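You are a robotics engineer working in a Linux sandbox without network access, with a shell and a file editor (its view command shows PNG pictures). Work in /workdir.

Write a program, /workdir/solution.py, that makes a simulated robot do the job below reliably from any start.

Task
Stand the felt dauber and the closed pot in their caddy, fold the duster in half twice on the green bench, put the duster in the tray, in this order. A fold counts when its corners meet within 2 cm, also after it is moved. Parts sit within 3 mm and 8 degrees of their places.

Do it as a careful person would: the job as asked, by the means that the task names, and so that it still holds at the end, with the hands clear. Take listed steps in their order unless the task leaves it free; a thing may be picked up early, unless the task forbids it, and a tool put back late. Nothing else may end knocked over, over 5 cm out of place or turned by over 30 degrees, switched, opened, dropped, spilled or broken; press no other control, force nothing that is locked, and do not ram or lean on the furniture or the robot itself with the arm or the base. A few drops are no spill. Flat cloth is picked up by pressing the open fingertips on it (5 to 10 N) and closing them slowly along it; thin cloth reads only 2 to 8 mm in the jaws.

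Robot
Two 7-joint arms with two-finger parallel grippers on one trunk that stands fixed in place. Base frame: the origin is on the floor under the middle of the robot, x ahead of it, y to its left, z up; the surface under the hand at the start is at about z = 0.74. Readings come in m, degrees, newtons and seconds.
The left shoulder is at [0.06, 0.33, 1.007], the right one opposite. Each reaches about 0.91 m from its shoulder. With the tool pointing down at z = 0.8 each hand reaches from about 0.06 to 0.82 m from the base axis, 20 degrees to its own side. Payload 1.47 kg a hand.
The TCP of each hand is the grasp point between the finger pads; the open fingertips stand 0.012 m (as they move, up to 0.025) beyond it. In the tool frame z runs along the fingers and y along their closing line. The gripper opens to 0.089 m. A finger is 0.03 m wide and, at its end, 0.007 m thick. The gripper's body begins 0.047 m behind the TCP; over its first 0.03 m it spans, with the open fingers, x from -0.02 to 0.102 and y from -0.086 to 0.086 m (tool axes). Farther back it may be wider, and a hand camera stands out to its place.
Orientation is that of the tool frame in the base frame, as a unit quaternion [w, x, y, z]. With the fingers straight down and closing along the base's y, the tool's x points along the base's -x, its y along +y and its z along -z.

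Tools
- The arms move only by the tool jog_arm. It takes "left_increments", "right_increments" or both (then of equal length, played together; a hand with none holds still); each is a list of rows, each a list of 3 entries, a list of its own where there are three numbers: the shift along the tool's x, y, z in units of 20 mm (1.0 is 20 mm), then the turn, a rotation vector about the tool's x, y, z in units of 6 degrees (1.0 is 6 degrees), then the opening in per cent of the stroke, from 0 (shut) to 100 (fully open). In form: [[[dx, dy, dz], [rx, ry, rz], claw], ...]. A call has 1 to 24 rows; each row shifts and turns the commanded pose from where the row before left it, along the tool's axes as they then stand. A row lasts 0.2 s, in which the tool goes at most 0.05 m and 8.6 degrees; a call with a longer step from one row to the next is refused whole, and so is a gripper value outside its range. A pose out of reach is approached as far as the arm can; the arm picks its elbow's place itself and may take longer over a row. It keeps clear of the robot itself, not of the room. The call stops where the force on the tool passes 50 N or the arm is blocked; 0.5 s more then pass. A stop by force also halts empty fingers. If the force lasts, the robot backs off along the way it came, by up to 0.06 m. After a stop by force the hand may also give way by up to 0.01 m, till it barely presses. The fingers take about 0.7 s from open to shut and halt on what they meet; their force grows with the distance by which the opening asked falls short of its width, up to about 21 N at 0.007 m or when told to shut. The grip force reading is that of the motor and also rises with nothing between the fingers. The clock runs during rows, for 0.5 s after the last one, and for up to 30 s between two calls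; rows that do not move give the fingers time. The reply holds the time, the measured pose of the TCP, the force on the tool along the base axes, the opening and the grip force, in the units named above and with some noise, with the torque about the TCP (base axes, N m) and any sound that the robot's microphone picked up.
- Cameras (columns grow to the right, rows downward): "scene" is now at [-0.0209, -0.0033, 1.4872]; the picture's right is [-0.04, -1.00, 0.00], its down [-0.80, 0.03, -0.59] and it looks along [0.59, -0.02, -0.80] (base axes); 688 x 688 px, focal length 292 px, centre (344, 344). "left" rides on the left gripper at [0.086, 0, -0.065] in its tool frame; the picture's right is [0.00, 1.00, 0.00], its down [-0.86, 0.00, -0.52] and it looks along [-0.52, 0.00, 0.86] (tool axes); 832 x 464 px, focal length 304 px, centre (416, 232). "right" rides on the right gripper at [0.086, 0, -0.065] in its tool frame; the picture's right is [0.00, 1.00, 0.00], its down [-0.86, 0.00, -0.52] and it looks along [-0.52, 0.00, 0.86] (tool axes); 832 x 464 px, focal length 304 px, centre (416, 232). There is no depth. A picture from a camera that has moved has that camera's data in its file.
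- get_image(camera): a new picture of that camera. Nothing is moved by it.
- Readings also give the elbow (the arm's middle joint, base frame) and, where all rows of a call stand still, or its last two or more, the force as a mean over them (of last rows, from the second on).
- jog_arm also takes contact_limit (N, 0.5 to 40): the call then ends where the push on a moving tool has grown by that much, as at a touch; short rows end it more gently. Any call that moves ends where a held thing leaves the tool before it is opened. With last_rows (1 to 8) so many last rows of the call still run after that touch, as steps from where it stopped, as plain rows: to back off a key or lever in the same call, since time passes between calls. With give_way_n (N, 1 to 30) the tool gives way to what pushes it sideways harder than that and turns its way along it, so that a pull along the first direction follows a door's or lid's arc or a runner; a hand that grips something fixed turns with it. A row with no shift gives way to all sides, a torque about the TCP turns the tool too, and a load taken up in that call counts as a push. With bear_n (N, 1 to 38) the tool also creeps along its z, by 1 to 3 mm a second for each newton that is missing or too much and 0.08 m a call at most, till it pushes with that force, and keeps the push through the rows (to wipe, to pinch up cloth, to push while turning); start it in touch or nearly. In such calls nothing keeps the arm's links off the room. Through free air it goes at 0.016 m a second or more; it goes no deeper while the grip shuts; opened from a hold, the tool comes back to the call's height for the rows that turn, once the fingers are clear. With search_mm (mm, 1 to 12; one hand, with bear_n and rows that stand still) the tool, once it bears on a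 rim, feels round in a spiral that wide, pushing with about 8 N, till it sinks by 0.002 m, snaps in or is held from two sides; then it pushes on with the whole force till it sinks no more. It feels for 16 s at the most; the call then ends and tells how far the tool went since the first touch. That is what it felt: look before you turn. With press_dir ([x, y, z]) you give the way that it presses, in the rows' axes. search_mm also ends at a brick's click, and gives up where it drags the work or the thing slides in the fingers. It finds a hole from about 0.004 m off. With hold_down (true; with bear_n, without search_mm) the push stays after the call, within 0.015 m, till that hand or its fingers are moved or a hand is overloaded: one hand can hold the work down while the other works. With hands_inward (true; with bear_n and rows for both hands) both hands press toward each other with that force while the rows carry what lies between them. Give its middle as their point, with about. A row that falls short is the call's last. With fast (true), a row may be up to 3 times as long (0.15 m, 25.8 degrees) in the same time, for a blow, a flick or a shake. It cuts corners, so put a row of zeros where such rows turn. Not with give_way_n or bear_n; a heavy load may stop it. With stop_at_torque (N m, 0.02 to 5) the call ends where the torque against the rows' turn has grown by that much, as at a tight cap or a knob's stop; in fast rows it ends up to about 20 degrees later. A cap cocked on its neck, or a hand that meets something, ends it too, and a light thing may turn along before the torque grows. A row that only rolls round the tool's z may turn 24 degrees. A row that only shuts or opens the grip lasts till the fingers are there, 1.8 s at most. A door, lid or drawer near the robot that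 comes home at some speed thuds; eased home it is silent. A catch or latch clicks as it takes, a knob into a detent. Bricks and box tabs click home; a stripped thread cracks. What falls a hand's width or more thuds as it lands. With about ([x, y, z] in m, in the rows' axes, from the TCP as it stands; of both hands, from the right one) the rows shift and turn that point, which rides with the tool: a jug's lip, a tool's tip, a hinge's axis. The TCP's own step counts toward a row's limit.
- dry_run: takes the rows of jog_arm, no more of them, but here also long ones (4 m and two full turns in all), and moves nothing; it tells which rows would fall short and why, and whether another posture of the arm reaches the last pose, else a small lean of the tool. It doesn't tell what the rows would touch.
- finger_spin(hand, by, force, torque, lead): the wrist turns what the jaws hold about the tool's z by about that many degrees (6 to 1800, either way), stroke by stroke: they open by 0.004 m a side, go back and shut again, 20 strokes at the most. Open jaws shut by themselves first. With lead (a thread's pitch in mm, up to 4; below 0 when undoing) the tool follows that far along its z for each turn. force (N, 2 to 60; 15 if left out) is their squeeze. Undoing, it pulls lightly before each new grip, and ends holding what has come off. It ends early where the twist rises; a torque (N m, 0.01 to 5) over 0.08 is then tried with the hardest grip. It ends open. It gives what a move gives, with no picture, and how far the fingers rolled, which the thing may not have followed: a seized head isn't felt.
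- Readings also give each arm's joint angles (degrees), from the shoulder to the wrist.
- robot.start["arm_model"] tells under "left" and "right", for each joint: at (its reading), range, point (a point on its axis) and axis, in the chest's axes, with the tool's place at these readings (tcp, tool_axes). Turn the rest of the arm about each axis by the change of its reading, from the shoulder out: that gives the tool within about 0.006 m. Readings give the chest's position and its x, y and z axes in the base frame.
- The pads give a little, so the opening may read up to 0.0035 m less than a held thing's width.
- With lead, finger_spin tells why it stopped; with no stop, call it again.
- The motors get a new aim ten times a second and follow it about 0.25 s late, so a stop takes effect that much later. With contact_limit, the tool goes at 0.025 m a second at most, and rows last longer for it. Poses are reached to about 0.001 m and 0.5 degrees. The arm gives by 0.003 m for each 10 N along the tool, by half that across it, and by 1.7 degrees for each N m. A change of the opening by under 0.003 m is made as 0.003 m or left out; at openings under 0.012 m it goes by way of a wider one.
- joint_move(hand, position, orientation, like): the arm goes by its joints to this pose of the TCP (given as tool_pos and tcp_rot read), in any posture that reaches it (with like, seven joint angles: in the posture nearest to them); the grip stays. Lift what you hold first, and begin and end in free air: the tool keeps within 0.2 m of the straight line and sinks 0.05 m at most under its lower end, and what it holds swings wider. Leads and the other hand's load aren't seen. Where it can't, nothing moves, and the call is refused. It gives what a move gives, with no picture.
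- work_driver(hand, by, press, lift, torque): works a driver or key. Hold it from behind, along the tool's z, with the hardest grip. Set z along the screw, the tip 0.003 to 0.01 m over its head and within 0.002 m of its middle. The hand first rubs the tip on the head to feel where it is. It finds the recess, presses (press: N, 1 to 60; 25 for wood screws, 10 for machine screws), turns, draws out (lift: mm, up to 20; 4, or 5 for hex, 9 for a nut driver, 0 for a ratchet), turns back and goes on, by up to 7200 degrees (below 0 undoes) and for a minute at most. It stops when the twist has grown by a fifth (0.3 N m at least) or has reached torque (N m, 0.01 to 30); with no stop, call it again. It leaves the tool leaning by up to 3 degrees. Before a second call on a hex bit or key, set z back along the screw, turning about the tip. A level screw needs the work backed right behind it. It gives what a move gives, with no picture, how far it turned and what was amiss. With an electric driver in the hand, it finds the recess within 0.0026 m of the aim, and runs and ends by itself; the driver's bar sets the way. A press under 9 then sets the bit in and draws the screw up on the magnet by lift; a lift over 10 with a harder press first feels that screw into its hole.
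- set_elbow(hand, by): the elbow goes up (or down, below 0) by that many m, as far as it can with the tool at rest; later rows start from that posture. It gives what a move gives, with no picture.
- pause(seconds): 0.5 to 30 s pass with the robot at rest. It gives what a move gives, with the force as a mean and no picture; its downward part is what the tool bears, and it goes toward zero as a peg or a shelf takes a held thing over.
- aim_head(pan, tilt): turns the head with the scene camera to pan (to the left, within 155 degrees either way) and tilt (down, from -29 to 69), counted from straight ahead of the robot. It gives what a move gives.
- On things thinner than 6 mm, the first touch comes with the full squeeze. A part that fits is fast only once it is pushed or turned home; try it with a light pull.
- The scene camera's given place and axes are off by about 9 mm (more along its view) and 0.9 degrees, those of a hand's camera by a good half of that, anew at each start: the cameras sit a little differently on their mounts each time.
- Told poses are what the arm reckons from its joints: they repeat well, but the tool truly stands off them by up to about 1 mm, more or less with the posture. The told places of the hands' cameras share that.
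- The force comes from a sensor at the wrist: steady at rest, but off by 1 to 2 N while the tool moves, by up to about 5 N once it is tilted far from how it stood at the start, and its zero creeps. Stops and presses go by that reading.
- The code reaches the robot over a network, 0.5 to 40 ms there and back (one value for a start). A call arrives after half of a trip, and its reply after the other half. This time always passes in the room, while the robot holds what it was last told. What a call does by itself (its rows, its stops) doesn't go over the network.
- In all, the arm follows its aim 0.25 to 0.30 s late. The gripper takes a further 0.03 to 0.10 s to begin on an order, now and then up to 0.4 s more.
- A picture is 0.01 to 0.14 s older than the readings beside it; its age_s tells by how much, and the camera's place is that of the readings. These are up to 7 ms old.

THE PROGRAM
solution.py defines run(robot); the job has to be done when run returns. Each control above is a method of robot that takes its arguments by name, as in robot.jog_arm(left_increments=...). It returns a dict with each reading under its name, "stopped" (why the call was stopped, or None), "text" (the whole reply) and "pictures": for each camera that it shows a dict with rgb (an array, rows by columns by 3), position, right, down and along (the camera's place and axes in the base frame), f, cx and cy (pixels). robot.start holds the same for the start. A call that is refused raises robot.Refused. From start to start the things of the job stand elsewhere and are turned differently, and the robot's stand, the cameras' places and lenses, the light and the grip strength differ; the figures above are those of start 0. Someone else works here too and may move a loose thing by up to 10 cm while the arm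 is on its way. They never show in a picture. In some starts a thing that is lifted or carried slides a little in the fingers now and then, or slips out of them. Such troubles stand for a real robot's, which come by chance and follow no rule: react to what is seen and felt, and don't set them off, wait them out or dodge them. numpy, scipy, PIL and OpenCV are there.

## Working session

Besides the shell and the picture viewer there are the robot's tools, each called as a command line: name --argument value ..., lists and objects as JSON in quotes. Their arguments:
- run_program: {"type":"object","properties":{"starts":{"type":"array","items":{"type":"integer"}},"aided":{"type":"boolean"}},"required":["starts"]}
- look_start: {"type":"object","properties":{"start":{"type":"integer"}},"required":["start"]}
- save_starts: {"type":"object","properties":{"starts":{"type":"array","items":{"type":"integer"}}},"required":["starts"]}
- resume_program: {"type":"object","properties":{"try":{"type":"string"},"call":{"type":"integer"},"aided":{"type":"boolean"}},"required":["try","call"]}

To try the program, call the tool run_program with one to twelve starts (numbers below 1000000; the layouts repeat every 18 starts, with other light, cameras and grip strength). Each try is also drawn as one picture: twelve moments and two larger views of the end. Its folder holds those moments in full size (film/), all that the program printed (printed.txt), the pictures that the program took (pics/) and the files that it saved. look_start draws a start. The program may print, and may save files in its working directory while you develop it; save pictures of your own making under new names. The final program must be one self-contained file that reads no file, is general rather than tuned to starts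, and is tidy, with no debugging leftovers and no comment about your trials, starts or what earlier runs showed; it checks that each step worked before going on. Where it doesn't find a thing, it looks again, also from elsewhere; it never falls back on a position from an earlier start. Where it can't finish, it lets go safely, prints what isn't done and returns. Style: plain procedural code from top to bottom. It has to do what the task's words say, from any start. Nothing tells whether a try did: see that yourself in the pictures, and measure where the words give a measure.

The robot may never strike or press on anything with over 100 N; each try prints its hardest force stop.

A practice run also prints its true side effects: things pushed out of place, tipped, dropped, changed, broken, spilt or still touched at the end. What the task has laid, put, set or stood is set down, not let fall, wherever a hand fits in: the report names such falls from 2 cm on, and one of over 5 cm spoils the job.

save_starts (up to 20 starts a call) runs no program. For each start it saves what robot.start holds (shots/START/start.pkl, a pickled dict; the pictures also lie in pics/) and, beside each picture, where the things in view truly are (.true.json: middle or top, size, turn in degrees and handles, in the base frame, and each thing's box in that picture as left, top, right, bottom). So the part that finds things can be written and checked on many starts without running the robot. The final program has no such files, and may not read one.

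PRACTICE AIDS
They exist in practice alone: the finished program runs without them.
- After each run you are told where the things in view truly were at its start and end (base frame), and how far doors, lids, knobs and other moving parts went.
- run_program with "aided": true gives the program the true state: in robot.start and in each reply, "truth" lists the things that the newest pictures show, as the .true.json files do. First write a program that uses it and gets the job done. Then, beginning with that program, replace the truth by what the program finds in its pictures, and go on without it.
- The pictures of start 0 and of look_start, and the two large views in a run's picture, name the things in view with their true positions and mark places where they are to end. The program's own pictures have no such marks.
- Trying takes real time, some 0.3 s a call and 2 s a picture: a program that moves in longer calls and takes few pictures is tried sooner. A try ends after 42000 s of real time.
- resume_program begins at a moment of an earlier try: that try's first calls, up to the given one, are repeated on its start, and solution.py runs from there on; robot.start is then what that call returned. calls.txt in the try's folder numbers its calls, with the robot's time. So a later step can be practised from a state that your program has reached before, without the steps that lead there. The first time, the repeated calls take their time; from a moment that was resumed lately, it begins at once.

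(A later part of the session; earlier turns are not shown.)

run_program --starts '[126,127,128,129,130,131,132,133,134,135,136,137]' --aided true

```text
start 126: the program ran to its end; ended at 560 s after 319 calls; force stops 0; side effects: none; picture: runs/118_start126/film.png
truly, at the start (base frame, m): caddy middle [0.496, -0.263, 0.748], turned -86.0 degrees; turned pot middle [0.501, -0.103, 0.759], turned -87.0 degrees; turned lid middle [0.41, -0.083, 0.756], turned -51.0 degrees; felt dauber middle [0.403, -0.231, 0.767], turned -127.0 degrees; duster middle [0.547, 0.089, 0.759], its own corners [[0.579, 0.126, 0.743], [0.646, 0.093, 0.761], [0.447, 0.03, 0.741], [0.511, 0.157, 0.744]], 25% lying open; green bench top [0.69, -0.37, 0.74], turned 180.0 degrees; tray top [0.69, -0.236, 0.745], turned -115.0 degrees; maple pillar middle [0.462, -0.423, 0.822], turned -90.0 degrees; maple pillar middle [0.462, -0.471, 0.822], turned -90.0 degrees; red candle middle [0.408, -0.423, 0.78], turned -90.0 degrees; red candle middle [0.408, -0.471, 0.78], turned -90.0 degrees; maple pillar middle [0.462, -0.519, 0.822], turned -90.0 degrees; red candle middle [0.408, -0.519, 0.78], turned -90.0 degrees; pillar rack middle [0.435, -0.495, 0.752], turned -90.0 degrees; maple pillar middle [0.462, -0.567, 0.822], turned -90.0 degrees
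truly, at the end (base frame, m): caddy middle [0.497, -0.263, 0.748], turned -87.0 degrees; turned pot middle [0.495, -0.234, 0.763], turned -87.0 degrees; turned lid middle [0.496, -0.234, 0.79], turned -52.0 degrees; felt dauber middle [0.5, -0.306, 0.771], turned -126.0 degrees; duster middle [0.694, -0.219, 0.748], its own corners [[0.659, -0.134, 0.752], [0.663, -0.115, 0.746], [0.66, -0.117, 0.751], [0.656, -0.128, 0.752]], 27% lying open; green bench top [0.69, -0.37, 0.74], turned 180.0 degrees; tray top [0.69, -0.236, 0.745], turned -115.0 degrees; maple pillar middle [0.462, -0.567, 0.822], turned -90.0 degrees; maple pillar middle [0.462, -0.519, 0.822], turned -90.0 degrees; maple pillar middle [0.462, -0.471, 0.822], turned -90.0 degrees; maple pillar middle [0.462, -0.423, 0.822], turned -90.0 degrees; red candle middle [0.408, -0.567, 0.78], turned -90.0 degrees; red candle middle [0.408, -0.519, 0.78], turned -90.0 degrees; turned tree middle [0.408, -0.646, 0.783], turned -90.0 degrees; red candle middle [0.408, -0.471, 0.78], turned -90.0 degrees; turned tree middle [0.408, -0.693, 0.783], turned -90.0 degrees
truly, parts that move: postal carton right bottom flap turns from 90 (shut) to 0 (open) degrees: -0 at the start, -0 to -0 on the way, -0 at the end; postal carton back bottom flap turns from 90 (shut) to 0 (open) degrees: 0 at the start, 0 to 0 on the way, 0 at the end; postal carton right wall turns from 90 (shut) to 0 (open) degrees: 2 at the start, 2 to 2 on the way, 2 at the end; postal carton back wall turns from 90 (shut) to 0 (open) degrees: 178 at the start, 178 to 178 on the way, 178 at the end; postal carton back top flap turns from 90 (shut) to 0 (open) degrees: 0 at the start, 0 to 0 on the way, 0 at the end; postal carton front bottom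 flap turns from 90 (shut) to 0 (open) degrees: 0 at the start, 0 to 0 on the way, 0 at the end; postal carton left bottom flap turns from 90 (shut) to 0 (open) degrees: 0 at the start, 0 to 0 on the way, 0 at the end; postal carton left wall turns from 90 (shut) to 0 (open) degrees: 2 at the start, 2 to 2 on the way, 2 at the end
Done.

start 127: the program ran to its end; ended at 1147 s after 565 calls; force stops 0; side effects: none; picture: runs/118_start127/film.png
truly, at the start (base frame, m): caddy middle [0.397, -0.249, 0.748], turned -96.0 degrees; turned pot middle [0.304, -0.087, 0.759], turned -106.0 degrees; turned lid middle [0.295, -0.236, 0.756], turned -151.0 degrees; felt dauber middle [0.398, -0.358, 0.767], turned 32.0 degrees; duster middle [0.403, 0.031, 0.756], its own corners [[0.436, 0.053, 0.741], [0.491, -0.007, 0.764], [0.294, -0.011, 0.741], [0.383, 0.107, 0.741]], 26% lying open; green bench top [0.59, -0.37, 0.74], turned -180.0 degrees; tray top [0.581, -0.246, 0.745], turned -82.0 degrees; maple pillar middle [0.362, -0.423, 0.822], turned -90.0 degrees; maple pillar middle [0.362, -0.471, 0.822], turned -90.0 degrees; maple pillar middle [0.362, -0.519, 0.822], turned -90.0 degrees; vane wheel middle [0.528, -0.48, 0.763], turned -90.0 degrees; red candle middle [0.308, -0.423, 0.78], turned -90.0 degrees; maple pillar middle [0.362, -0.567, 0.822], turned -90.0 degrees; red candle middle [0.308, -0.471, 0.78], turned -90.0 degrees; tray middle [0.581, -0.246, 0.755], turned -82.0 degrees; pillar rack middle [0.335, -0.495, 0.752], turned -90.0 degrees
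truly, at the end (base frame, m): caddy middle [0.398, -0.249, 0.748], turned -96.0 degrees; turned pot middle [0.401, -0.221, 0.763], turned -111.0 degrees; turned lid middle [0.402, -0.22, 0.79], turned -148.0 degrees; felt dauber middle [0.394, -0.291, 0.771], turned 32.0 degrees; duster middle [0.553, 0.067, 0.744], its own corners [[0.419, -0.085, 0.741], [0.587, -0.064, 0.744], [0.617, 0.216, 0.747], [0.43, 0.211, 0.756]], 73% lying open; green bench top [0.59, -0.37, 0.74], turned -180.0 degrees; tray top [0.581, -0.246, 0.745], turned -82.0 degrees; maple pillar middle [0.362, -0.567, 0.822], turned -90.0 degrees; maple pillar middle [0.362, -0.519, 0.822], turned -90.0 degrees; maple pillar middle [0.362, -0.471, 0.822], turned -90.0 degrees; maple pillar middle [0.362, -0.423, 0.822], turned -90.0 degrees; red candle middle [0.308, -0.567, 0.78], turned -90.0 degrees; red candle middle [0.308, -0.519, 0.78], turned -90.0 degrees; postal carton back wall middle [0.43, 0.6, 0.751], turned to 178.0 degrees (shut 90.0, open 0.0); turned tree middle [0.308, -0.646, 0.783], turned -90.0 degrees; red candle middle [0.308, -0.471, 0.78], turned -90.0 degrees
truly, parts that move: postal carton back wall turns from 90 (shut) to 0 (open) degrees: 178 at the start, 178 to 178 on the way, 178 at the end; postal carton back bottom flap turns from 90 (shut) to 0 (open) degrees: 0 at the start, 0 to 0 on the way, 0 at the end; postal carton back top flap turns from 90 (shut) to 0 (open) degrees: 0 at the start, 0 to 0 on the way, 0 at the end; postal carton front bottom flap turns from 90 (shut) to 0 (open) degrees: 0 at the start, 0 to 0 on the way, 0 at the end; postal carton left wall turns from 90 (shut) to 0 (open) degrees: 2 at the start, 2 to 2 on the way, 2 at the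 end; postal carton left bottom flap turns from 90 (shut) to 0 (open) degrees: 0 at the start, 0 to 0 on the way, 0 at the end; postal carton left top flap turns from 90 (shut) to 0 (open) degrees: 0 at the start, 0 to 0 on the way, 0 at the end
Not done: time.

start 128: the program ran to its end; ended at 1121 s after 564 calls; force stops 0; side effects: none; picture: runs/118_start128/film.png
truly, at the start (base frame, m): caddy middle [0.46, -0.245, 0.748], turned -75.0 degrees; turned pot middle [0.45, -0.071, 0.759], turned 76.0 degrees; turned lid middle [0.348, -0.209, 0.756], turned -109.0 degrees; felt dauber middle [0.335, -0.069, 0.767], turned -178.0 degrees; duster middle [0.507, 0.125, 0.756], its own corners [[0.525, 0.175, 0.741], [0.609, 0.163, 0.755], [0.42, 0.036, 0.741], [0.459, 0.19, 0.741]], 27% lying open; green bench top [0.64, -0.32, 0.74], turned 180.0 degrees; tray top [0.649, -0.207, 0.745], turned -81.0 degrees; maple pillar middle [0.412, -0.373, 0.822], turned -90.0 degrees; maple pillar middle [0.412, -0.421, 0.822], turned -90.0 degrees; red candle middle [0.358, -0.373, 0.78], turned -90.0 degrees; maple pillar middle [0.412, -0.469, 0.822], turned -90.0 degrees; red candle middle [0.358, -0.421, 0.78], turned -90.0 degrees; tray middle [0.649, -0.207, 0.755], turned -81.0 degrees; vane wheel middle [0.578, -0.43, 0.763], turned -90.0 degrees; pillar rack middle [0.385, -0.445, 0.752], turned -90.0 degrees; maple pillar middle [0.412, -0.517, 0.822], turned -90.0 degrees
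truly, at the end (base frame, m): caddy middle [0.461, -0.245, 0.748], turned -75.0 degrees; turned pot middle [0.454, -0.217, 0.763], turned 77.0 degrees; turned lid middle [0.455, -0.217, 0.79], turned -108.0 degrees; felt dauber middle [0.472, -0.286, 0.771], turned -178.0 degrees; duster middle [0.477, 0.11, 0.752], its own corners [[0.421, 0.169, 0.744], [0.636, 0.127, 0.752], [0.439, 0.18, 0.76], [0.441, 0.033, 0.772]], 29% lying open; green bench top [0.64, -0.32, 0.74], turned 180.0 degrees; tray top [0.649, -0.207, 0.745], turned -81.0 degrees; maple pillar middle [0.412, -0.517, 0.822], turned -90.0 degrees; maple pillar middle [0.412, -0.469, 0.822], turned -90.0 degrees; maple pillar middle [0.412, -0.421, 0.822], turned -90.0 degrees; turned tree middle [0.358, -0.596, 0.783], turned -90.0 degrees; red candle middle [0.358, -0.517, 0.78], turned -90.0 degrees; turned tree middle [0.358, -0.643, 0.783], turned -90.0 degrees; red candle middle [0.358, -0.469, 0.78], turned -90.0 degrees; maple pillar middle [0.412, -0.373, 0.822], turned -90.0 degrees; fan shaft middle [0.358, -0.784, 0.825], turned -90.0 degrees
truly, parts that move: postal carton right bottom flap turns from 90 (shut) to 0 (open) degrees: -0 at the start, -0 to -0 on the way, -0 at the end; postal carton back bottom flap turns from 90 (shut) to 0 (open) degrees: 0 at the start, 0 to 0 on the way, 0 at the end; postal carton right wall turns from 90 (shut) to 0 (open) degrees: 2 at the start, 2 to 2 on the way, 2 at the end; postal carton back wall turns from 90 (shut) to 0 (open) degrees: 178 at the start, 178 to 178 on the way, 178 at the end; postal carton back top flap turns from 90 (shut) to 0 (open) degrees: 0 at the start, 0 to 0 on the way, 0 at the end; postal carton front bottom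 flap turns from 90 (shut) to 0 (open) degrees: 0 at the start, 0 to 0 on the way, 0 at the end; postal carton left bottom flap turns from 90 (shut) to 0 (open) degrees: 0 at the start, 0 to 0 on the way, 0 at the end; postal carton left wall turns from 90 (shut) to 0 (open) degrees: 2 at the start, 2 to 2 on the way, 2 at the end
Not done: time.

start 129: the program ran to its end; ended at 543 s after 303 calls; force stops 0; side effects: none; picture: runs/118_start129/film.png
truly, at the start (base frame, m): caddy middle [0.4, -0.1, 0.748], turned -90.0 degrees; turned pot middle [0.301, -0.05, 0.759], turned 38.0 degrees; turned lid middle [0.372, 0.063, 0.756], turned -110.0 degrees; felt dauber middle [0.384, -0.203, 0.767], turned 22.0 degrees; duster middle [0.463, 0.233, 0.756], its own corners [[0.508, 0.251, 0.741], [0.549, 0.168, 0.761], [0.335, 0.225, 0.741], [0.469, 0.322, 0.741]], 29% lying open; green bench top [0.59, -0.22, 0.74], turned 180.0 degrees; tray top [0.589, -0.086, 0.745], turned -80.0 degrees; maple pillar middle [0.362, -0.273, 0.822], turned -90.0 degrees; maple pillar middle [0.362, -0.321, 0.822], turned -90.0 degrees; tray middle [0.589, -0.086, 0.755], turned -80.0 degrees; red candle middle [0.308, -0.273, 0.78], turned -90.0 degrees; maple pillar middle [0.362, -0.369, 0.822], turned -90.0 degrees; red candle middle [0.308, -0.321, 0.78], turned -90.0 degrees; vane wheel middle [0.528, -0.33, 0.763], turned -90.0 degrees; maple pillar middle [0.362, -0.417, 0.822], turned -90.0 degrees; pillar rack middle [0.335, -0.345, 0.752], turned -90.0 degrees
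truly, at the end (base frame, m): caddy middle [0.4, -0.101, 0.748], turned -90.0 degrees; turned pot middle [0.4, -0.073, 0.763], turned 38.0 degrees; turned lid middle [0.4, -0.072, 0.79], turned -110.0 degrees; felt dauber middle [0.4, -0.143, 0.771], turned 22.0 degrees; duster middle [0.598, -0.083, 0.749], its own corners [[0.652, 0.0, 0.764], [0.656, 0.003, 0.746], [0.656, 0.006, 0.747], [0.656, 0.006, 0.751]], 25% lying open; green bench top [0.59, -0.22, 0.74], turned 180.0 degrees; tray top [0.589, -0.086, 0.745], turned -80.0 degrees; fan shaft middle [0.308, -0.684, 0.825], turned -90.0 degrees; maple pillar middle [0.362, -0.417, 0.822], turned -90.0 degrees; red tape gun middle [0.454, 0.55, 0.769], turned 0.0 degrees; turned tree middle [0.308, -0.543, 0.783], turned -90.0 degrees; turned tree middle [0.308, -0.59, 0.783], turned -90.0 degrees; turned tree middle [0.308, -0.496, 0.783], turned -90.0 degrees; turned tree middle [0.308, -0.637, 0.783], turned -90.0 degrees; maple pillar middle [0.362, -0.369, 0.822], turned -90.0 degrees; pyramid base middle [0.495, -0.54, 0.755], turned -90.0 degrees
truly, parts that move: postal carton back wall turns from 90 (shut) to 0 (open) degrees: 178 at the start, 178 to 178 on the way, 178 at the end; postal carton back bottom flap turns from 90 (shut) to 0 (open) degrees: 0 at the start, 0 to 0 on the way, 0 at the end; postal carton back top flap turns from 90 (shut) to 0 (open) degrees: 0 at the start, 0 to 0 on the way, 0 at the end
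Done.

start 130: the program ran to its end; ended at 564 s after 315 calls; force stops 0; side effects: none; picture: runs/118_start130/film.png
truly, at the start (base frame, m): caddy middle [0.517, -0.281, 0.748], turned -90.0 degrees; turned pot middle [0.507, -0.072, 0.759], turned 168.0 degrees; turned lid middle [0.422, -0.22, 0.756], turned -19.0 degrees; felt dauber middle [0.38, -0.343, 0.767], turned 67.0 degrees; duster middle [0.518, 0.072, 0.76], its own corners [[0.546, 0.123, 0.741], [0.608, 0.043, 0.754], [0.413, 0.011, 0.741], [0.496, 0.153, 0.742]], 26% lying open; green bench top [0.69, -0.37, 0.74], turned 180.0 degrees; tray top [0.699, -0.223, 0.745], turned -75.0 degrees; maple pillar middle [0.462, -0.423, 0.822], turned -90.0 degrees; maple pillar middle [0.462, -0.471, 0.822], turned -90.0 degrees; red candle middle [0.408, -0.423, 0.78], turned -90.0 degrees; red candle middle [0.408, -0.471, 0.78], turned -90.0 degrees; maple pillar middle [0.462, -0.519, 0.822], turned -90.0 degrees; red candle middle [0.408, -0.519, 0.78], turned -90.0 degrees; maple pillar middle [0.462, -0.567, 0.822], turned -90.0 degrees; pillar rack middle [0.435, -0.495, 0.752], turned -90.0 degrees; red candle middle [0.408, -0.567, 0.78], turned -90.0 degrees
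truly, at the end (base frame, m): caddy middle [0.518, -0.282, 0.748], turned -90.0 degrees; turned pot middle [0.519, -0.253, 0.763], turned 168.0 degrees; turned lid middle [0.519, -0.253, 0.79], turned -19.0 degrees; felt dauber middle [0.519, -0.324, 0.771], turned 67.0 degrees; duster middle [0.692, -0.217, 0.749], its own corners [[0.589, -0.198, 0.746], [0.631, -0.214, 0.782], [0.603, -0.165, 0.746], [0.59, -0.185, 0.747]], 27% lying open; green bench top [0.69, -0.37, 0.74], turned 180.0 degrees; tray top [0.699, -0.223, 0.745], turned -75.0 degrees; maple pillar middle [0.462, -0.567, 0.822], turned -90.0 degrees; maple pillar middle [0.462, -0.519, 0.822], turned -90.0 degrees; maple pillar middle [0.462, -0.471, 0.822], turned -90.0 degrees; maple pillar middle [0.462, -0.423, 0.822], turned -90.0 degrees; red candle middle [0.408, -0.567, 0.78], turned -90.0 degrees; red candle middle [0.408, -0.519, 0.78], turned -90.0 degrees; turned tree middle [0.408, -0.646, 0.783], turned -90.0 degrees; red candle middle [0.408, -0.471, 0.78], turned -90.0 degrees; turned tree middle [0.408, -0.693, 0.783], turned -90.0 degrees
truly, parts that move: postal carton right bottom flap turns from 90 (shut) to 0 (open) degrees: -0 at the start, -0 to -0 on the way, -0 at the end; postal carton back bottom flap turns from 90 (shut) to 0 (open) degrees: 0 at the start, 0 to 0 on the way, 0 at the end; postal carton right wall turns from 90 (shut) to 0 (open) degrees: 2 at the start, 2 to 2 on the way, 2 at the end; postal carton back wall turns from 90 (shut) to 0 (open) degrees: 178 at the start, 178 to 178 on the way, 178 at the end; postal carton back top flap turns from 90 (shut) to 0 (open) degrees: 0 at the start, 0 to 0 on the way, 0 at the end; postal carton front bottom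 flap turns from 90 (shut) to 0 (open) degrees: 0 at the start, 0 to 0 on the way, 0 at the end; postal carton left bottom flap turns from 90 (shut) to 0 (open) degrees: 0 at the start, 0 to 0 on the way, 0 at the end; postal carton left wall turns from 90 (shut) to 0 (open) degrees: 2 at the start, 2 to 2 on the way, 2 at the end
Done.

start 131: the program ran to its end; ended at 454 s after 254 calls; force stops 0; side effects: none; picture: runs/118_start131/film.png
truly, at the start (base frame, m): caddy middle [0.511, -0.266, 0.748], turned -82.0 degrees; turned pot middle [0.378, -0.12, 0.759], turned 31.0 degrees; turned lid middle [0.373, -0.261, 0.756], turned -38.0 degrees; felt dauber middle [0.516, -0.116, 0.767], turned -38.0 degrees; duster middle [0.598, 0.041, 0.76], its own corners [[0.625, 0.08, 0.742], [0.69, 0.018, 0.755], [0.502, -0.021, 0.741], [0.567, 0.115, 0.742]], 26% lying open; green bench top [0.69, -0.37, 0.74], turned -180.0 degrees; tray top [0.707, -0.244, 0.745], turned -70.0 degrees; maple pillar middle [0.462, -0.423, 0.822], turned -90.0 degrees; maple pillar middle [0.462, -0.471, 0.822], turned -90.0 degrees; maple pillar middle [0.462, -0.519, 0.822], turned -90.0 degrees; red candle middle [0.408, -0.423, 0.78], turned -90.0 degrees; red candle middle [0.408, -0.471, 0.78], turned -90.0 degrees; maple pillar middle [0.462, -0.567, 0.822], turned -90.0 degrees; red candle middle [0.408, -0.519, 0.78], turned -90.0 degrees; pillar rack middle [0.435, -0.495, 0.752], turned -90.0 degrees; red candle middle [0.408, -0.567, 0.78], turned -90.0 degrees
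truly, at the end (base frame, m): caddy middle [0.513, -0.267, 0.748], turned -83.0 degrees; turned pot middle [0.51, -0.24, 0.763], turned 31.0 degrees; turned lid middle [0.51, -0.239, 0.79], turned -38.0 degrees; felt dauber middle [0.518, -0.31, 0.771], turned -38.0 degrees; duster middle [0.706, -0.235, 0.749], its own corners [[0.623, -0.186, 0.746], [0.606, -0.219, 0.747], [0.604, -0.221, 0.748], [0.598, -0.229, 0.746]], 27% lying open; green bench top [0.69, -0.37, 0.74], turned -180.0 degrees; tray top [0.707, -0.244, 0.745], turned -70.0 degrees; maple pillar middle [0.462, -0.567, 0.822], turned -90.0 degrees; maple pillar middle [0.462, -0.519, 0.822], turned -90.0 degrees; maple pillar middle [0.462, -0.471, 0.822], turned -90.0 degrees; maple pillar middle [0.462, -0.423, 0.822], turned -90.0 degrees; red candle middle [0.408, -0.567, 0.78], turned -90.0 degrees; red candle middle [0.408, -0.519, 0.78], turned -90.0 degrees; turned tree middle [0.408, -0.646, 0.783], turned -90.0 degrees; red candle middle [0.408, -0.471, 0.78], turned -90.0 degrees; turned tree middle [0.408, -0.693, 0.783], turned -90.0 degrees
truly, parts that move: postal carton back bottom flap turns from 90 (shut) to 0 (open) degrees: 0 at the start, 0 to 0 on the way, 0 at the end; postal carton back wall turns from 90 (shut) to 0 (open) degrees: 178 at the start, 178 to 178 on the way, 178 at the end; postal carton back top flap turns from 90 (shut) to 0 (open) degrees: 0 at the start, 0 to 0 on the way, 0 at the end; postal carton front bottom flap turns from 90 (shut) to 0 (open) degrees: 0 at the start, 0 to 0 on the way, 0 at the end; postal carton left bottom flap turns from 90 (shut) to 0 (open) degrees: 0 at the start, 0 to 0 on the way, 0 at the end; postal carton left wall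 turns from 90 (shut) to 0 (open) degrees: 2 at the start, 2 to 2 on the way, 2 at the end; postal carton left top flap turns from 90 (shut) to 0 (open) degrees: 0 at the start, 0 to 0 on the way, 0 at the end
Done.

start 132: the program ran to its end; ended at 540 s after 309 calls; force stops 0; side effects: none; picture: runs/118_start132/film.png
truly, at the start (base frame, m): caddy middle [0.502, -0.127, 0.748], turned -113.0 degrees; turned pot middle [0.394, -0.167, 0.759], turned 98.0 degrees; turned lid middle [0.402, -0.294, 0.756], turned -164.0 degrees; felt dauber middle [0.409, -0.109, 0.767], turned 7.0 degrees; duster middle [0.532, 0.132, 0.764], its own corners [[0.552, 0.165, 0.74], [0.623, 0.13, 0.757], [0.443, 0.057, 0.742], [0.479, 0.193, 0.741]], 25% lying open; green bench top [0.69, -0.32, 0.74], turned 180.0 degrees; tray top [0.704, -0.176, 0.745], turned -94.0 degrees; maple pillar middle [0.462, -0.373, 0.822], turned -90.0 degrees; red candle middle [0.408, -0.373, 0.78], turned -90.0 degrees; maple pillar middle [0.462, -0.421, 0.822], turned -90.0 degrees; red candle middle [0.408, -0.421, 0.78], turned -90.0 degrees; maple pillar middle [0.462, -0.469, 0.822], turned -90.0 degrees; red candle middle [0.408, -0.469, 0.78], turned -90.0 degrees; pillar rack middle [0.435, -0.445, 0.752], turned -90.0 degrees; maple pillar middle [0.462, -0.517, 0.822], turned -90.0 degrees; tray middle [0.704, -0.176, 0.755], turned -94.0 degrees
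truly, at the end (base frame, m): caddy middle [0.503, -0.126, 0.748], turned -113.0 degrees; turned pot middle [0.514, -0.1, 0.763], turned 100.0 degrees; turned lid middle [0.514, -0.1, 0.79], turned -167.0 degrees; felt dauber middle [0.486, -0.166, 0.771], turned 7.0 degrees; duster middle [0.701, -0.17, 0.748], its own corners [[0.637, -0.091, 0.753], [0.632, -0.093, 0.746], [0.628, -0.098, 0.748], [0.634, -0.088, 0.752]], 26% lying open; green bench top [0.69, -0.32, 0.74], turned 180.0 degrees; tray top [0.704, -0.176, 0.745], turned -94.0 degrees; maple pillar middle [0.462, -0.517, 0.822], turned -90.0 degrees; maple pillar middle [0.462, -0.469, 0.822], turned -90.0 degrees; maple pillar middle [0.462, -0.421, 0.822], turned -90.0 degrees; turned tree middle [0.408, -0.596, 0.783], turned -90.0 degrees; red candle middle [0.408, -0.517, 0.78], turned -90.0 degrees; turned tree middle [0.408, -0.643, 0.783], turned -90.0 degrees; red candle middle [0.408, -0.469, 0.78], turned -90.0 degrees; fan shaft middle [0.408, -0.784, 0.825], turned -90.0 degrees; maple pillar middle [0.462, -0.373, 0.822], turned -90.0 degrees
truly, parts that move: postal carton right bottom flap turns from 90 (shut) to 0 (open) degrees: -0 at the start, -0 to -0 on the way, -0 at the end; postal carton back bottom flap turns from 90 (shut) to 0 (open) degrees: 0 at the start, 0 to 0 on the way, 0 at the end; postal carton right wall turns from 90 (shut) to 0 (open) degrees: 2 at the start, 2 to 2 on the way, 2 at the end; postal carton back wall turns from 90 (shut) to 0 (open) degrees: 178 at the start, 178 to 178 on the way, 178 at the end; postal carton back top flap turns from 90 (shut) to 0 (open) degrees: 0 at the start, 0 to 0 on the way, 0 at the end; postal carton front bottom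 flap turns from 90 (shut) to 0 (open) degrees: 0 at the start, 0 to 0 on the way, 0 at the end; postal carton left bottom flap turns from 90 (shut) to 0 (open) degrees: 0 at the start, 0 to 0 on the way, 0 at the end; postal carton left wall turns from 90 (shut) to 0 (open) degrees: 2 at the start, 2 to 2 on the way, 2 at the end
Done.

start 133: the program ran to its end; ended at 780 s after 420 calls; force stops 0; side effects: none; picture: runs/118_start133/film.png
truly, at the start (base frame, m): caddy middle [0.339, -0.058, 0.748], turned 94.0 degrees; turned pot middle [0.253, -0.005, 0.759], turned 162.0 degrees; turned lid middle [0.343, -0.228, 0.756], turned 124.0 degrees; felt dauber middle [0.246, -0.236, 0.767], turned 8.0 degrees; duster middle [0.428, 0.191, 0.76], its own corners [[0.462, 0.236, 0.741], [0.516, 0.152, 0.756], [0.332, 0.146, 0.741], [0.406, 0.27, 0.742]], 26% lying open; green bench top [0.54, -0.27, 0.74], turned 180.0 degrees; tray top [0.563, -0.161, 0.745], turned -93.0 degrees; maple pillar middle [0.312, -0.323, 0.822], turned -90.0 degrees; maple pillar middle [0.312, -0.371, 0.822], turned -90.0 degrees; tray middle [0.563, -0.161, 0.755], turned -93.0 degrees; red candle middle [0.258, -0.323, 0.78], turned -90.0 degrees; maple pillar middle [0.312, -0.419, 0.822], turned -90.0 degrees; vane wheel middle [0.478, -0.38, 0.763], turned -90.0 degrees; red candle middle [0.258, -0.371, 0.78], turned -90.0 degrees; pillar rack middle [0.285, -0.395, 0.752], turned -90.0 degrees; maple pillar middle [0.312, -0.467, 0.822], turned -90.0 degrees
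truly, at the end (base frame, m): caddy middle [0.34, -0.057, 0.748], turned 94.0 degrees; turned pot middle [0.342, -0.085, 0.763], turned 162.0 degrees; turned lid middle [0.342, -0.085, 0.79], turned 124.0 degrees; felt dauber middle [0.337, -0.014, 0.771], turned 10.0 degrees; duster middle [0.574, -0.166, 0.748], its own corners [[0.647, -0.088, 0.746], [0.65, -0.092, 0.748], [0.649, -0.102, 0.75], [0.654, -0.096, 0.746]], 26% lying open; green bench top [0.54, -0.27, 0.74], turned 180.0 degrees; tray top [0.563, -0.161, 0.745], turned -93.0 degrees; maple pillar middle [0.312, -0.467, 0.822], turned -90.0 degrees; red tape gun middle [0.404, 0.5, 0.769], turned 0.0 degrees; maple pillar middle [0.312, -0.419, 0.822], turned -90.0 degrees; pyramid base middle [0.445, -0.59, 0.755], turned -90.0 degrees; fan shaft middle [0.258, -0.734, 0.825], turned -90.0 degrees; turned tree middle [0.258, -0.546, 0.783], turned -90.0 degrees; turned tree middle [0.258, -0.593, 0.783], turned -90.0 degrees; maple pillar middle [0.312, -0.371, 0.822], turned -90.0 degrees; turned tree middle [0.258, -0.64, 0.783], turned -90.0 degrees
truly, parts that move: postal carton right wall turns from 90 (shut) to 0 (open) degrees: 2 at the start, 2 to 2 on the way, 2 at the end; postal carton back wall turns from 90 (shut) to 0 (open) degrees: 178 at the start, 178 to 178 on the way, 178 at the end; postal carton back top flap turns from 90 (shut) to 0 (open) degrees: 0 at the start, 0 to 0 on the way, 0 at the end; postal carton back bottom flap turns from 90 (shut) to 0 (open) degrees: 0 at the start, 0 to 0 on the way, 0 at the end; postal carton left wall turns from 90 (shut) to 0 (open) degrees: 2 at the start, 2 to 2 on the way, 2 at the end; postal carton left top flap turns from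 90 (shut) to 0 (open) degrees: 0 at the start, 0 to 0 on the way, 0 at the end
Done.

start 134: the program ran to its end; ended at 495 s after 289 calls; force stops 0; side effects: none; picture: runs/118_start134/film.png
truly, at the start (base frame, m): caddy middle [0.555, -0.335, 0.748], turned -90.0 degrees; turned pot middle [0.569, -0.099, 0.759], turned 23.0 degrees; turned lid middle [0.452, -0.361, 0.756], turned -164.0 degrees; felt dauber middle [0.513, -0.217, 0.767], turned -41.0 degrees; duster middle [0.57, 0.064, 0.757], its own corners [[0.614, 0.089, 0.741], [0.664, 0.023, 0.756], [0.46, 0.037, 0.741], [0.566, 0.152, 0.741]], 29% lying open; green bench top [0.74, -0.42, 0.74], turned 180.0 degrees; tray top [0.739, -0.306, 0.745], turned -83.0 degrees; maple pillar middle [0.512, -0.473, 0.822], turned -90.0 degrees; maple pillar middle [0.512, -0.521, 0.822], turned -90.0 degrees; red candle middle [0.458, -0.473, 0.78], turned -90.0 degrees; red candle middle [0.458, -0.521, 0.78], turned -90.0 degrees; maple pillar middle [0.512, -0.569, 0.822], turned -90.0 degrees; red candle middle [0.458, -0.569, 0.78], turned -90.0 degrees; maple pillar middle [0.512, -0.617, 0.822], turned -90.0 degrees; pillar rack middle [0.485, -0.545, 0.752], turned -90.0 degrees; red candle middle [0.458, -0.617, 0.78], turned -90.0 degrees
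truly, at the end (base frame, m): caddy middle [0.556, -0.334, 0.748], turned -90.0 degrees; turned pot middle [0.557, -0.306, 0.763], turned 23.0 degrees; turned lid middle [0.557, -0.306, 0.79], turned -165.0 degrees; felt dauber middle [0.557, -0.377, 0.771], turned -41.0 degrees; duster middle [0.738, -0.298, 0.749], its own corners [[0.653, -0.232, 0.749], [0.653, -0.234, 0.754], [0.657, -0.245, 0.752], [0.659, -0.238, 0.757]], 25% lying open; green bench top [0.74, -0.42, 0.74], turned 180.0 degrees; tray top [0.739, -0.306, 0.745], turned -83.0 degrees; maple pillar middle [0.512, -0.569, 0.822], turned -90.0 degrees; maple pillar middle [0.512, -0.521, 0.822], turned -90.0 degrees; maple pillar middle [0.512, -0.617, 0.822], turned -90.0 degrees; maple pillar middle [0.512, -0.473, 0.822], turned -90.0 degrees; red candle middle [0.458, -0.569, 0.78], turned -90.0 degrees; red candle middle [0.458, -0.521, 0.78], turned -90.0 degrees; red candle middle [0.458, -0.617, 0.78], turned -90.0 degrees; red candle middle [0.458, -0.473, 0.78], turned -90.0 degrees; turned tree middle [0.458, -0.696, 0.783], turned -90.0 degrees
truly, parts that move: postal carton right bottom flap turns from 90 (shut) to 0 (open) degrees: -0 at the start, -0 to -0 on the way, -0 at the end; postal carton back bottom flap turns from 90 (shut) to 0 (open) degrees: 0 at the start, 0 to 0 on the way, 0 at the end; postal carton back wall turns from 90 (shut) to 0 (open) degrees: 178 at the start, 178 to 178 on the way, 178 at the end; postal carton front bottom flap turns from 90 (shut) to 0 (open) degrees: 0 at the start, 0 to 0 on the way, 0 at the end; postal carton left bottom flap turns from 90 (shut) to 0 (open) degrees: 0 at the start, 0 to 0 on the way, 0 at the end; postal carton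 left wall turns from 90 (shut) to 0 (open) degrees: 2 at the start, 2 to 2 on the way, 2 at the end; postal carton back top flap turns from 90 (shut) to 0 (open) degrees: 0 at the start, 0 to 0 on the way, 0 at the end
Done.

start 135: the program ran to its end; ended at 450 s after 258 calls; force stops 0; side effects: none; picture: runs/118_start135/film.png
truly, at the start (base frame, m): caddy middle [0.55, -0.15, 0.748], turned -90.0 degrees; turned pot middle [0.454, -0.072, 0.759], turned 52.0 degrees; turned lid middle [0.629, 0.04, 0.756], turned -150.0 degrees; felt dauber middle [0.463, -0.211, 0.767], turned 125.0 degrees; duster middle [0.57, 0.16, 0.759], its own corners [[0.598, 0.207, 0.743], [0.664, 0.144, 0.766], [0.479, 0.098, 0.741], [0.52, 0.248, 0.743]], 28% lying open; green bench top [0.74, -0.27, 0.74], turned 180.0 degrees; tray top [0.726, -0.149, 0.745], turned -101.0 degrees; maple pillar middle [0.512, -0.323, 0.822], turned -90.0 degrees; maple pillar middle [0.512, -0.371, 0.822], turned -90.0 degrees; red candle middle [0.458, -0.323, 0.78], turned -90.0 degrees; red candle middle [0.458, -0.371, 0.78], turned -90.0 degrees; maple pillar middle [0.512, -0.419, 0.822], turned -90.0 degrees; red candle middle [0.458, -0.419, 0.78], turned -90.0 degrees; maple pillar middle [0.512, -0.467, 0.822], turned -90.0 degrees; pillar rack middle [0.485, -0.395, 0.752], turned -90.0 degrees; red candle middle [0.458, -0.467, 0.78], turned -90.0 degrees
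truly, at the end (base frame, m): caddy middle [0.55, -0.15, 0.748], turned -90.0 degrees; turned pot middle [0.55, -0.122, 0.763], turned 52.0 degrees; turned lid middle [0.551, -0.122, 0.79], turned -149.0 degrees; felt dauber middle [0.55, -0.194, 0.771], turned 125.0 degrees; duster middle [0.724, -0.144, 0.748], its own corners [[0.684, -0.063, 0.75], [0.691, -0.04, 0.759], [0.689, -0.044, 0.756], [0.674, -0.057, 0.749]], 28% lying open; green bench top [0.74, -0.27, 0.74], turned 180.0 degrees; tray top [0.726, -0.149, 0.745], turned -101.0 degrees; fan shaft middle [0.458, -0.734, 0.825], turned -90.0 degrees; maple pillar middle [0.512, -0.467, 0.822], turned -90.0 degrees; turned tree middle [0.458, -0.546, 0.783], turned -90.0 degrees; turned tree middle [0.458, -0.593, 0.783], turned -90.0 degrees; turned tree middle [0.458, -0.64, 0.783], turned -90.0 degrees; maple pillar middle [0.512, -0.419, 0.822], turned -90.0 degrees; red candle middle [0.458, -0.467, 0.78], turned -90.0 degrees; turned tree middle [0.458, -0.687, 0.783], turned -90.0 degrees; red candle middle [0.458, -0.419, 0.78], turned -90.0 degrees
truly, parts that move: postal carton right bottom flap turns from 90 (shut) to 0 (open) degrees: -0 at the start, -0 to -0 on the way, -0 at the end; postal carton back bottom flap turns from 90 (shut) to 0 (open) degrees: 0 at the start, 0 to 0 on the way, 0 at the end; postal carton back wall turns from 90 (shut) to 0 (open) degrees: 178 at the start, 178 to 178 on the way, 178 at the end; postal carton back top flap turns from 90 (shut) to 0 (open) degrees: 0 at the start, 0 to 0 on the way, 0 at the end; postal carton front bottom flap turns from 90 (shut) to 0 (open) degrees: 0 at the start, 0 to 0 on the way, 0 at the end
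Done.

start 136: the program ran to its end; ended at 1142 s after 563 calls; force stops 0; side effects: none; picture: runs/118_start136/film.png
truly, at the start (base frame, m): caddy middle [0.469, -0.256, 0.748], turned -92.0 degrees; turned pot middle [0.392, -0.113, 0.759], turned -137.0 degrees; turned lid middle [0.342, -0.277, 0.756], turned -88.0 degrees; felt dauber middle [0.331, -0.351, 0.767], turned -37.0 degrees; duster middle [0.56, 0.101, 0.76], its own corners [[0.599, 0.137, 0.745], [0.66, 0.079, 0.76], [0.456, 0.049, 0.741], [0.549, 0.181, 0.743]], 28% lying open; green bench top [0.64, -0.37, 0.74], turned 180.0 degrees; tray top [0.647, -0.24, 0.745], turned -88.0 degrees; maple pillar middle [0.412, -0.423, 0.822], turned -90.0 degrees; maple pillar middle [0.412, -0.471, 0.822], turned -90.0 degrees; maple pillar middle [0.412, -0.519, 0.822], turned -90.0 degrees; red candle middle [0.358, -0.423, 0.78], turned -90.0 degrees; red candle middle [0.358, -0.471, 0.78], turned -90.0 degrees; maple pillar middle [0.412, -0.567, 0.822], turned -90.0 degrees; red candle middle [0.358, -0.519, 0.78], turned -90.0 degrees; pillar rack middle [0.385, -0.495, 0.752], turned -90.0 degrees; red candle middle [0.358, -0.567, 0.78], turned -90.0 degrees
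truly, at the end (base frame, m): caddy middle [0.47, -0.257, 0.748], turned -92.0 degrees; turned pot middle [0.472, -0.229, 0.763], turned -136.0 degrees; turned lid middle [0.472, -0.229, 0.79], turned -87.0 degrees; felt dauber middle [0.469, -0.3, 0.771], turned -37.0 degrees; duster middle [0.44, 0.073, 0.743], its own corners [[0.355, 0.21, 0.741], [0.54, 0.208, 0.741], [0.61, -0.061, 0.742], [0.304, -0.09, 0.747]], 84% lying open; green bench top [0.64, -0.37, 0.74], turned 180.0 degrees; tray top [0.647, -0.251, 0.745], turned -87.0 degrees; maple pillar middle [0.412, -0.567, 0.822], turned -90.0 degrees; maple pillar middle [0.412, -0.519, 0.822], turned -90.0 degrees; maple pillar middle [0.412, -0.471, 0.822], turned -90.0 degrees; maple pillar middle [0.412, -0.423, 0.822], turned -90.0 degrees; red candle middle [0.358, -0.567, 0.78], turned -90.0 degrees; red candle middle [0.358, -0.519, 0.78], turned -90.0 degrees; turned tree middle [0.358, -0.646, 0.783], turned -90.0 degrees; red candle middle [0.358, -0.471, 0.78], turned -90.0 degrees; postal carton back bottom flap middle [0.391, 0.6, 0.751], turned to 0.0 degrees (shut 90.0, open 0.0)
truly, parts that move: postal carton back bottom flap turns from 90 (shut) to 0 (open) degrees: 0 at the start, 0 to 0 on the way, 0 at the end; postal carton back wall turns from 90 (shut) to 0 (open) degrees: 178 at the start, 178 to 178 on the way, 178 at the end; postal carton back top flap turns from 90 (shut) to 0 (open) degrees: 0 at the start, 0 to 0 on the way, 0 at the end; postal carton front bottom flap turns from 90 (shut) to 0 (open) degrees: 0 at the start, 0 to 0 on the way, 0 at the end; postal carton left bottom flap turns from 90 (shut) to 0 (open) degrees: 0 at the start, 0 to 0 on the way, 0 at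 the end; postal carton left wall turns from 90 (shut) to 0 (open) degrees: 2 at the start, 2 to 2 on the way, 2 at the end; postal carton left top flap turns from 90 (shut) to 0 (open) degrees: 0 at the start, 0 to 0 on the way, 0 at the end
Not done: time.

start 137: the program ran to its end; ended at 982 s after 542 calls; force stops 0; side effects: none; picture: runs/118_start137/film.png
truly, at the start (base frame, m): caddy middle [0.335, -0.141, 0.748], turned -95.0 degrees; turned pot middle [0.237, -0.301, 0.759], turned 61.0 degrees; turned lid middle [0.231, -0.189, 0.756], turned -128.0 degrees; felt dauber middle [0.345, -0.034, 0.767], turned 106.0 degrees; duster middle [0.373, 0.157, 0.758], its own corners [[0.406, 0.203, 0.741], [0.467, 0.12, 0.763], [0.27, 0.104, 0.741], [0.341, 0.233, 0.741]], 27% lying open; green bench top [0.54, -0.32, 0.74], turned 180.0 degrees; tray top [0.54, -0.164, 0.745], turned -68.0 degrees; maple pillar middle [0.312, -0.373, 0.822], turned -90.0 degrees; maple pillar middle [0.312, -0.421, 0.822], turned -90.0 degrees; maple pillar middle [0.312, -0.469, 0.822], turned -90.0 degrees; red candle middle [0.258, -0.373, 0.78], turned -90.0 degrees; red candle middle [0.258, -0.421, 0.78], turned -90.0 degrees; maple pillar middle [0.312, -0.517, 0.822], turned -90.0 degrees; vane wheel middle [0.478, -0.43, 0.763], turned -90.0 degrees; tray middle [0.54, -0.164, 0.755], turned -68.0 degrees; pillar rack middle [0.285, -0.445, 0.752], turned -90.0 degrees
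truly, at the end (base frame, m): caddy middle [0.337, -0.142, 0.748], turned -95.0 degrees; turned pot middle [0.339, -0.115, 0.763], turned 61.0 degrees; turned lid middle [0.34, -0.115, 0.79], turned -129.0 degrees; felt dauber middle [0.332, -0.184, 0.771], turned 104.0 degrees; duster middle [0.548, -0.143, 0.749], its own corners [[0.592, -0.046, 0.746], [0.583, -0.053, 0.756], [0.581, -0.051, 0.748], [0.59, -0.042, 0.746]], 26% lying open; green bench top [0.54, -0.32, 0.74], turned 180.0 degrees; tray top [0.54, -0.164, 0.745], turned -68.0 degrees; maple pillar middle [0.312, -0.517, 0.822], turned -90.0 degrees; maple pillar middle [0.312, -0.469, 0.822], turned -90.0 degrees; maple pillar middle [0.312, -0.421, 0.822], turned -90.0 degrees; red tape gun middle [0.404, 0.45, 0.769], turned 0.0 degrees; pyramid base middle [0.445, -0.64, 0.755], turned -90.0 degrees; maple pillar middle [0.312, -0.373, 0.822], turned -90.0 degrees; postal carton right wall middle [0.38, 0.62, 0.744], turned to 2.0 degrees (shut 90.0, open 0.0); postal carton back wall middle [0.38, 0.65, 0.751], turned to 178.0 degrees (shut 90.0, open 0.0); turned tree middle [0.258, -0.596, 0.783], turned -90.0 degrees
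truly, parts that move: postal carton right wall turns from 90 (shut) to 0 (open) degrees: 2 at the start, 2 to 2 on the way, 2 at the end; postal carton back wall turns from 90 (shut) to 0 (open) degrees: 178 at the start, 178 to 178 on the way, 178 at the end; postal carton right top flap turns from 90 (shut) to 0 (open) degrees: -0 at the start, -0 to -0 on the way, -0 at the end; postal carton back top flap turns from 90 (shut) to 0 (open) degrees: 0 at the start, 0 to 0 on the way, 0 at the end; postal carton right bottom flap turns from 90 (shut) to 0 (open) degrees: -0 at the start, -0 to -0 on the way, -0 at the end; postal carton back bottom flap turns from 90 (shut) to 0 (open) degrees: 0 at the start, 0 to 0 on the way, 0 at the end; postal carton left wall turns from 90 (shut) to 0 (open) degrees: 2 at the start, 2 to 2 on the way, 2 at the end; postal carton left top flap turns from 90 (shut) to 0 (open) degrees: 0 at the start, 0 to 0 on the way, 0 at the end
Done.
```

```bash
cd /workdir; for s in 126 129 130 131 132 133 134 135 137 127 128 136; do echo "== $s"; grep -E "FOLD_STRIP|OPEN_HEM|SLIDE|DRAW_IN|SMOOTH|pinch_edge|LAY_IN|plan|T A0.[23].*gap [0-9]+ " runs/118_start$s/log.txt | sed -E 's/ top.*//' | awk '{printf "%s; ", $0} END {print ""}' | cut -c1-900; done
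```

```text
== 126
t368  pinch_edge True d60 w11.2>11.2 gap 8,14; t378 FOLD_STRIP  ; t383 T A0.27 160x162 s8 st44,7 gap 70; t409 OPEN_HEM  gap 14; t414 T A0.27 159x163 s8 st1,6 gap 14; t433 SLIDE  ; t438 T A0.27 159x162 s5 st1,4 gap 14; t458  pinch_edge True d50 w2.9>2.9 gap 13; t470 DRAW_IN  ; t470   plan (1, 0); t475 T A0.29 161x173 s10 st1,18 gap 33; t492 SMOOTH  ; t498 T A0.29 162x172 s7 st1,18 gap 26; t516 SMOOTH  ; t521 T A0.29 162x171 s9 st2,18 gap 25; t539 SMOOTH  ; t544 T A0.28 162x170 s8 st1,16 gap 20; t546 LAY_IN_TRAY True ; 
== 129
t417  pinch_edge True d60 w4.1>4.1 gap 4,18; t427 FOLD_STRIP  ; t432 T A0.26 159x161 s16 st30,4 gap 37; t458 OPEN_HEM  gap 24; t464 T A0.26 155x158 s15 st2,1 gap 24; t484 SLIDE  ; t490 T A0.26 157x158 s15 st0,2 gap 23; t512  pinch_edge True d50 w4.8>4.8 gap 23; t525 DRAW_IN  ; t525   plan (-1, 20); t530 T A0.27 162x163 s5 st5,5 gap 19; t532 LAY_IN_TRAY True ; 
== 130
t416  pinch_edge True d60 w4.0>4.0 gap 9,27; t426 FOLD_STRIP  ; t431 T A0.26 157x160 s5 st38,4 gap 96; t457 OPEN_HEM  gap 50; t462 T A0.27 158x161 s8 st1,6 gap 50; t484 SLIDE  ; t489 T A0.27 160x162 s5 st6,1 gap 60; t504 SLIDE  ; t510 T A0.27 159x163 s4 st6,1 gap 60; t533  pinch_edge True d50 w2.7>2.7 gap 62; t546 DRAW_IN  ; t546   plan (-1, 20); t551 T A0.29 165x173 s12 st10,1 gap 67; t553 LAY_IN_TRAY True ; 
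== 131
t307  pinch_edge True d60 w8.7>8.7 gap 3,24; t316 FOLD_STRIP  ; t322 T A0.28 160x166 s19 st30,4 gap 33; t348 OPEN_HEM  gap 32; t353 T A0.27 159x164 s13 st24,6 gap 32; t374 SLIDE  ; t380 T A0.28 163x172 s14 st5,2 gap 47; t395 SLIDE  ; t401 T A0.28 165x170 s14 st5,1 gap 48; t422  pinch_edge True d50 w5.7>5.7 gap 46; t435 DRAW_IN  ; t435   plan (-1, 12); t440 T A0.29 167x173 s25 st2,0 gap 50; t443 LAY_IN_TRAY True ; 
== 132
t401  pinch_edge True d60 w10.8>10.8 gap 8,16; t410 FOLD_STRIP  ; t415 T A0.27 162x164 s8 st44,8 gap 71; t440 OPEN_HEM  gap 15; t445 T A0.28 162x164 s4 st9,8 gap 15; t464 SLIDE  ; t470 T A0.27 161x163 s7 st8,3 gap 16; t491  pinch_edge True d50 w3.3>3.3 gap 16; t504 DRAW_IN  ; t504   plan (1, 44); t508 T A0.27 161x162 s9 st6,11 gap 18; t522 SLIDE  ; t528 T A0.27 162x163 s6 st1,1 gap 12; t530 LAY_IN_TRAY True ; 
== 133
t649  pinch_edge True d60 w4.1>4.1 gap 26,29; t658 FOLD_STRIP  ; t663 T A0.27 158x164 s8 st36,6 gap 64; t689 OPEN_HEM  gap 29; t695 T A0.27 159x163 s7 st1,1 gap 29; t716 SLIDE  ; t723 T A0.27 160x164 s8 st1,4 gap 28; t744  pinch_edge True d50 w2.9>2.9 gap 28; t757 DRAW_IN  ; t757   plan (-1, 8); t762 T A0.27 161x163 s7 st8,1 gap 15; t767 LAY_IN_TRAY True ; 
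== 134
t356  pinch_edge True d60 w6.7>6.7 gap 19,22; t365 FOLD_STRIP  ; t397 OPEN_HEM  gap 11; t402 T A0.26 159x159 s3 st1,1 gap 11; t415 SLIDE  ; t420 T A0.26 159x159 s3 st2,1 gap 12; t441  pinch_edge True d50 w2.3>2.3 gap 13; t453 DRAW_IN  ; t453   plan (1, 12); t458 T A0.27 158x169 s5 st4,8 gap 14; t474 SLIDE  ; t479 T A0.27 157x168 s7 st0,10 gap 14; t484 LAY_IN_TRAY True ; 
== 135
t333  pinch_edge True d60 w9.1>9.1 gap 5,6; t342 FOLD_STRIP  ; t348 T A0.27 160x163 s7 st48,1 gap 57; t373 OPEN_HEM  gap 13; t378 T A0.27 161x162 s8 st6,1 gap 13; t395 SLIDE  ; t400 T A0.27 161x161 s6 st0,10 gap 13; t421  pinch_edge True d50 w2.8>2.8 gap 13; t433 DRAW_IN  ; t433   plan (1, 8); t438 T A0.29 161x176 s18 st3,5 gap 26; t440 LAY_IN_TRAY True ; 
== 137
t761  pinch_edge True d60 w2.8>2.8 gap 5,16; t770 FOLD_STRIP  ; t775 T A0.27 160x163 s7 st36,8 gap 48; t801 OPEN_HEM  gap 23; t806 T A0.27 159x162 s4 st21,7 gap 23; t825 SLIDE  ; t830 T A0.27 159x162 s4 st19,8 gap 22; t855  pinch_edge True d50 w2.8>2.8 gap 20; t867 DRAW_IN  ; t867   plan (-1, 0); t872 T A0.28 165x169 s22 st20,8 gap 24; t893 SLIDE  ; t905 T A0.28 166x167 s21 st21,9 gap 25; t919 SMOOTH  ; t924 T A0.27 161x168 s19 st12,12 gap 18; t940 SMOOTH  ; t947 T A0.27 161x166 s19 st14,9 gap 19; t963 SMOOTH  ; t967 T A0.27 161x167 s25 st8,11 gap 16; t969 LAY_IN_TRAY True ; 
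== 127
t365  pinch_edge True d60 w10.6>10.6 gap 2,5; t374 FOLD_STRIP  ; 
== 128
t810  pinch_edge True d60 w4.3>4.3 gap 3,25; t819 FOLD_STRIP  ; t825 T A0.24 144x159 s4 st40,2 gap 92; t850 OPEN_HEM  gap 34; t857 T A0.27 159x165 s11 st0,4 gap 34; t876 SLIDE  ; t881 T A0.28 161x168 s10 st3,1 gap 33; t896 SLIDE  ; t903 T A0.28 161x168 s10 st4,1 gap 34; t926  pinch_edge True d50 w2.6>2.6 gap 34; t939 DRAW_IN  ; t939   plan (-1, 12); t945 LAY_IN_TRAY False ; 
== 136
t532  pinch_edge True d60 w9.9>9.9 gap 17,24; t542 FOLD_STRIP  ; 
```

```bash
cd /workdir/dev; python3 cv.py 118 0 16
```

```text
28
```

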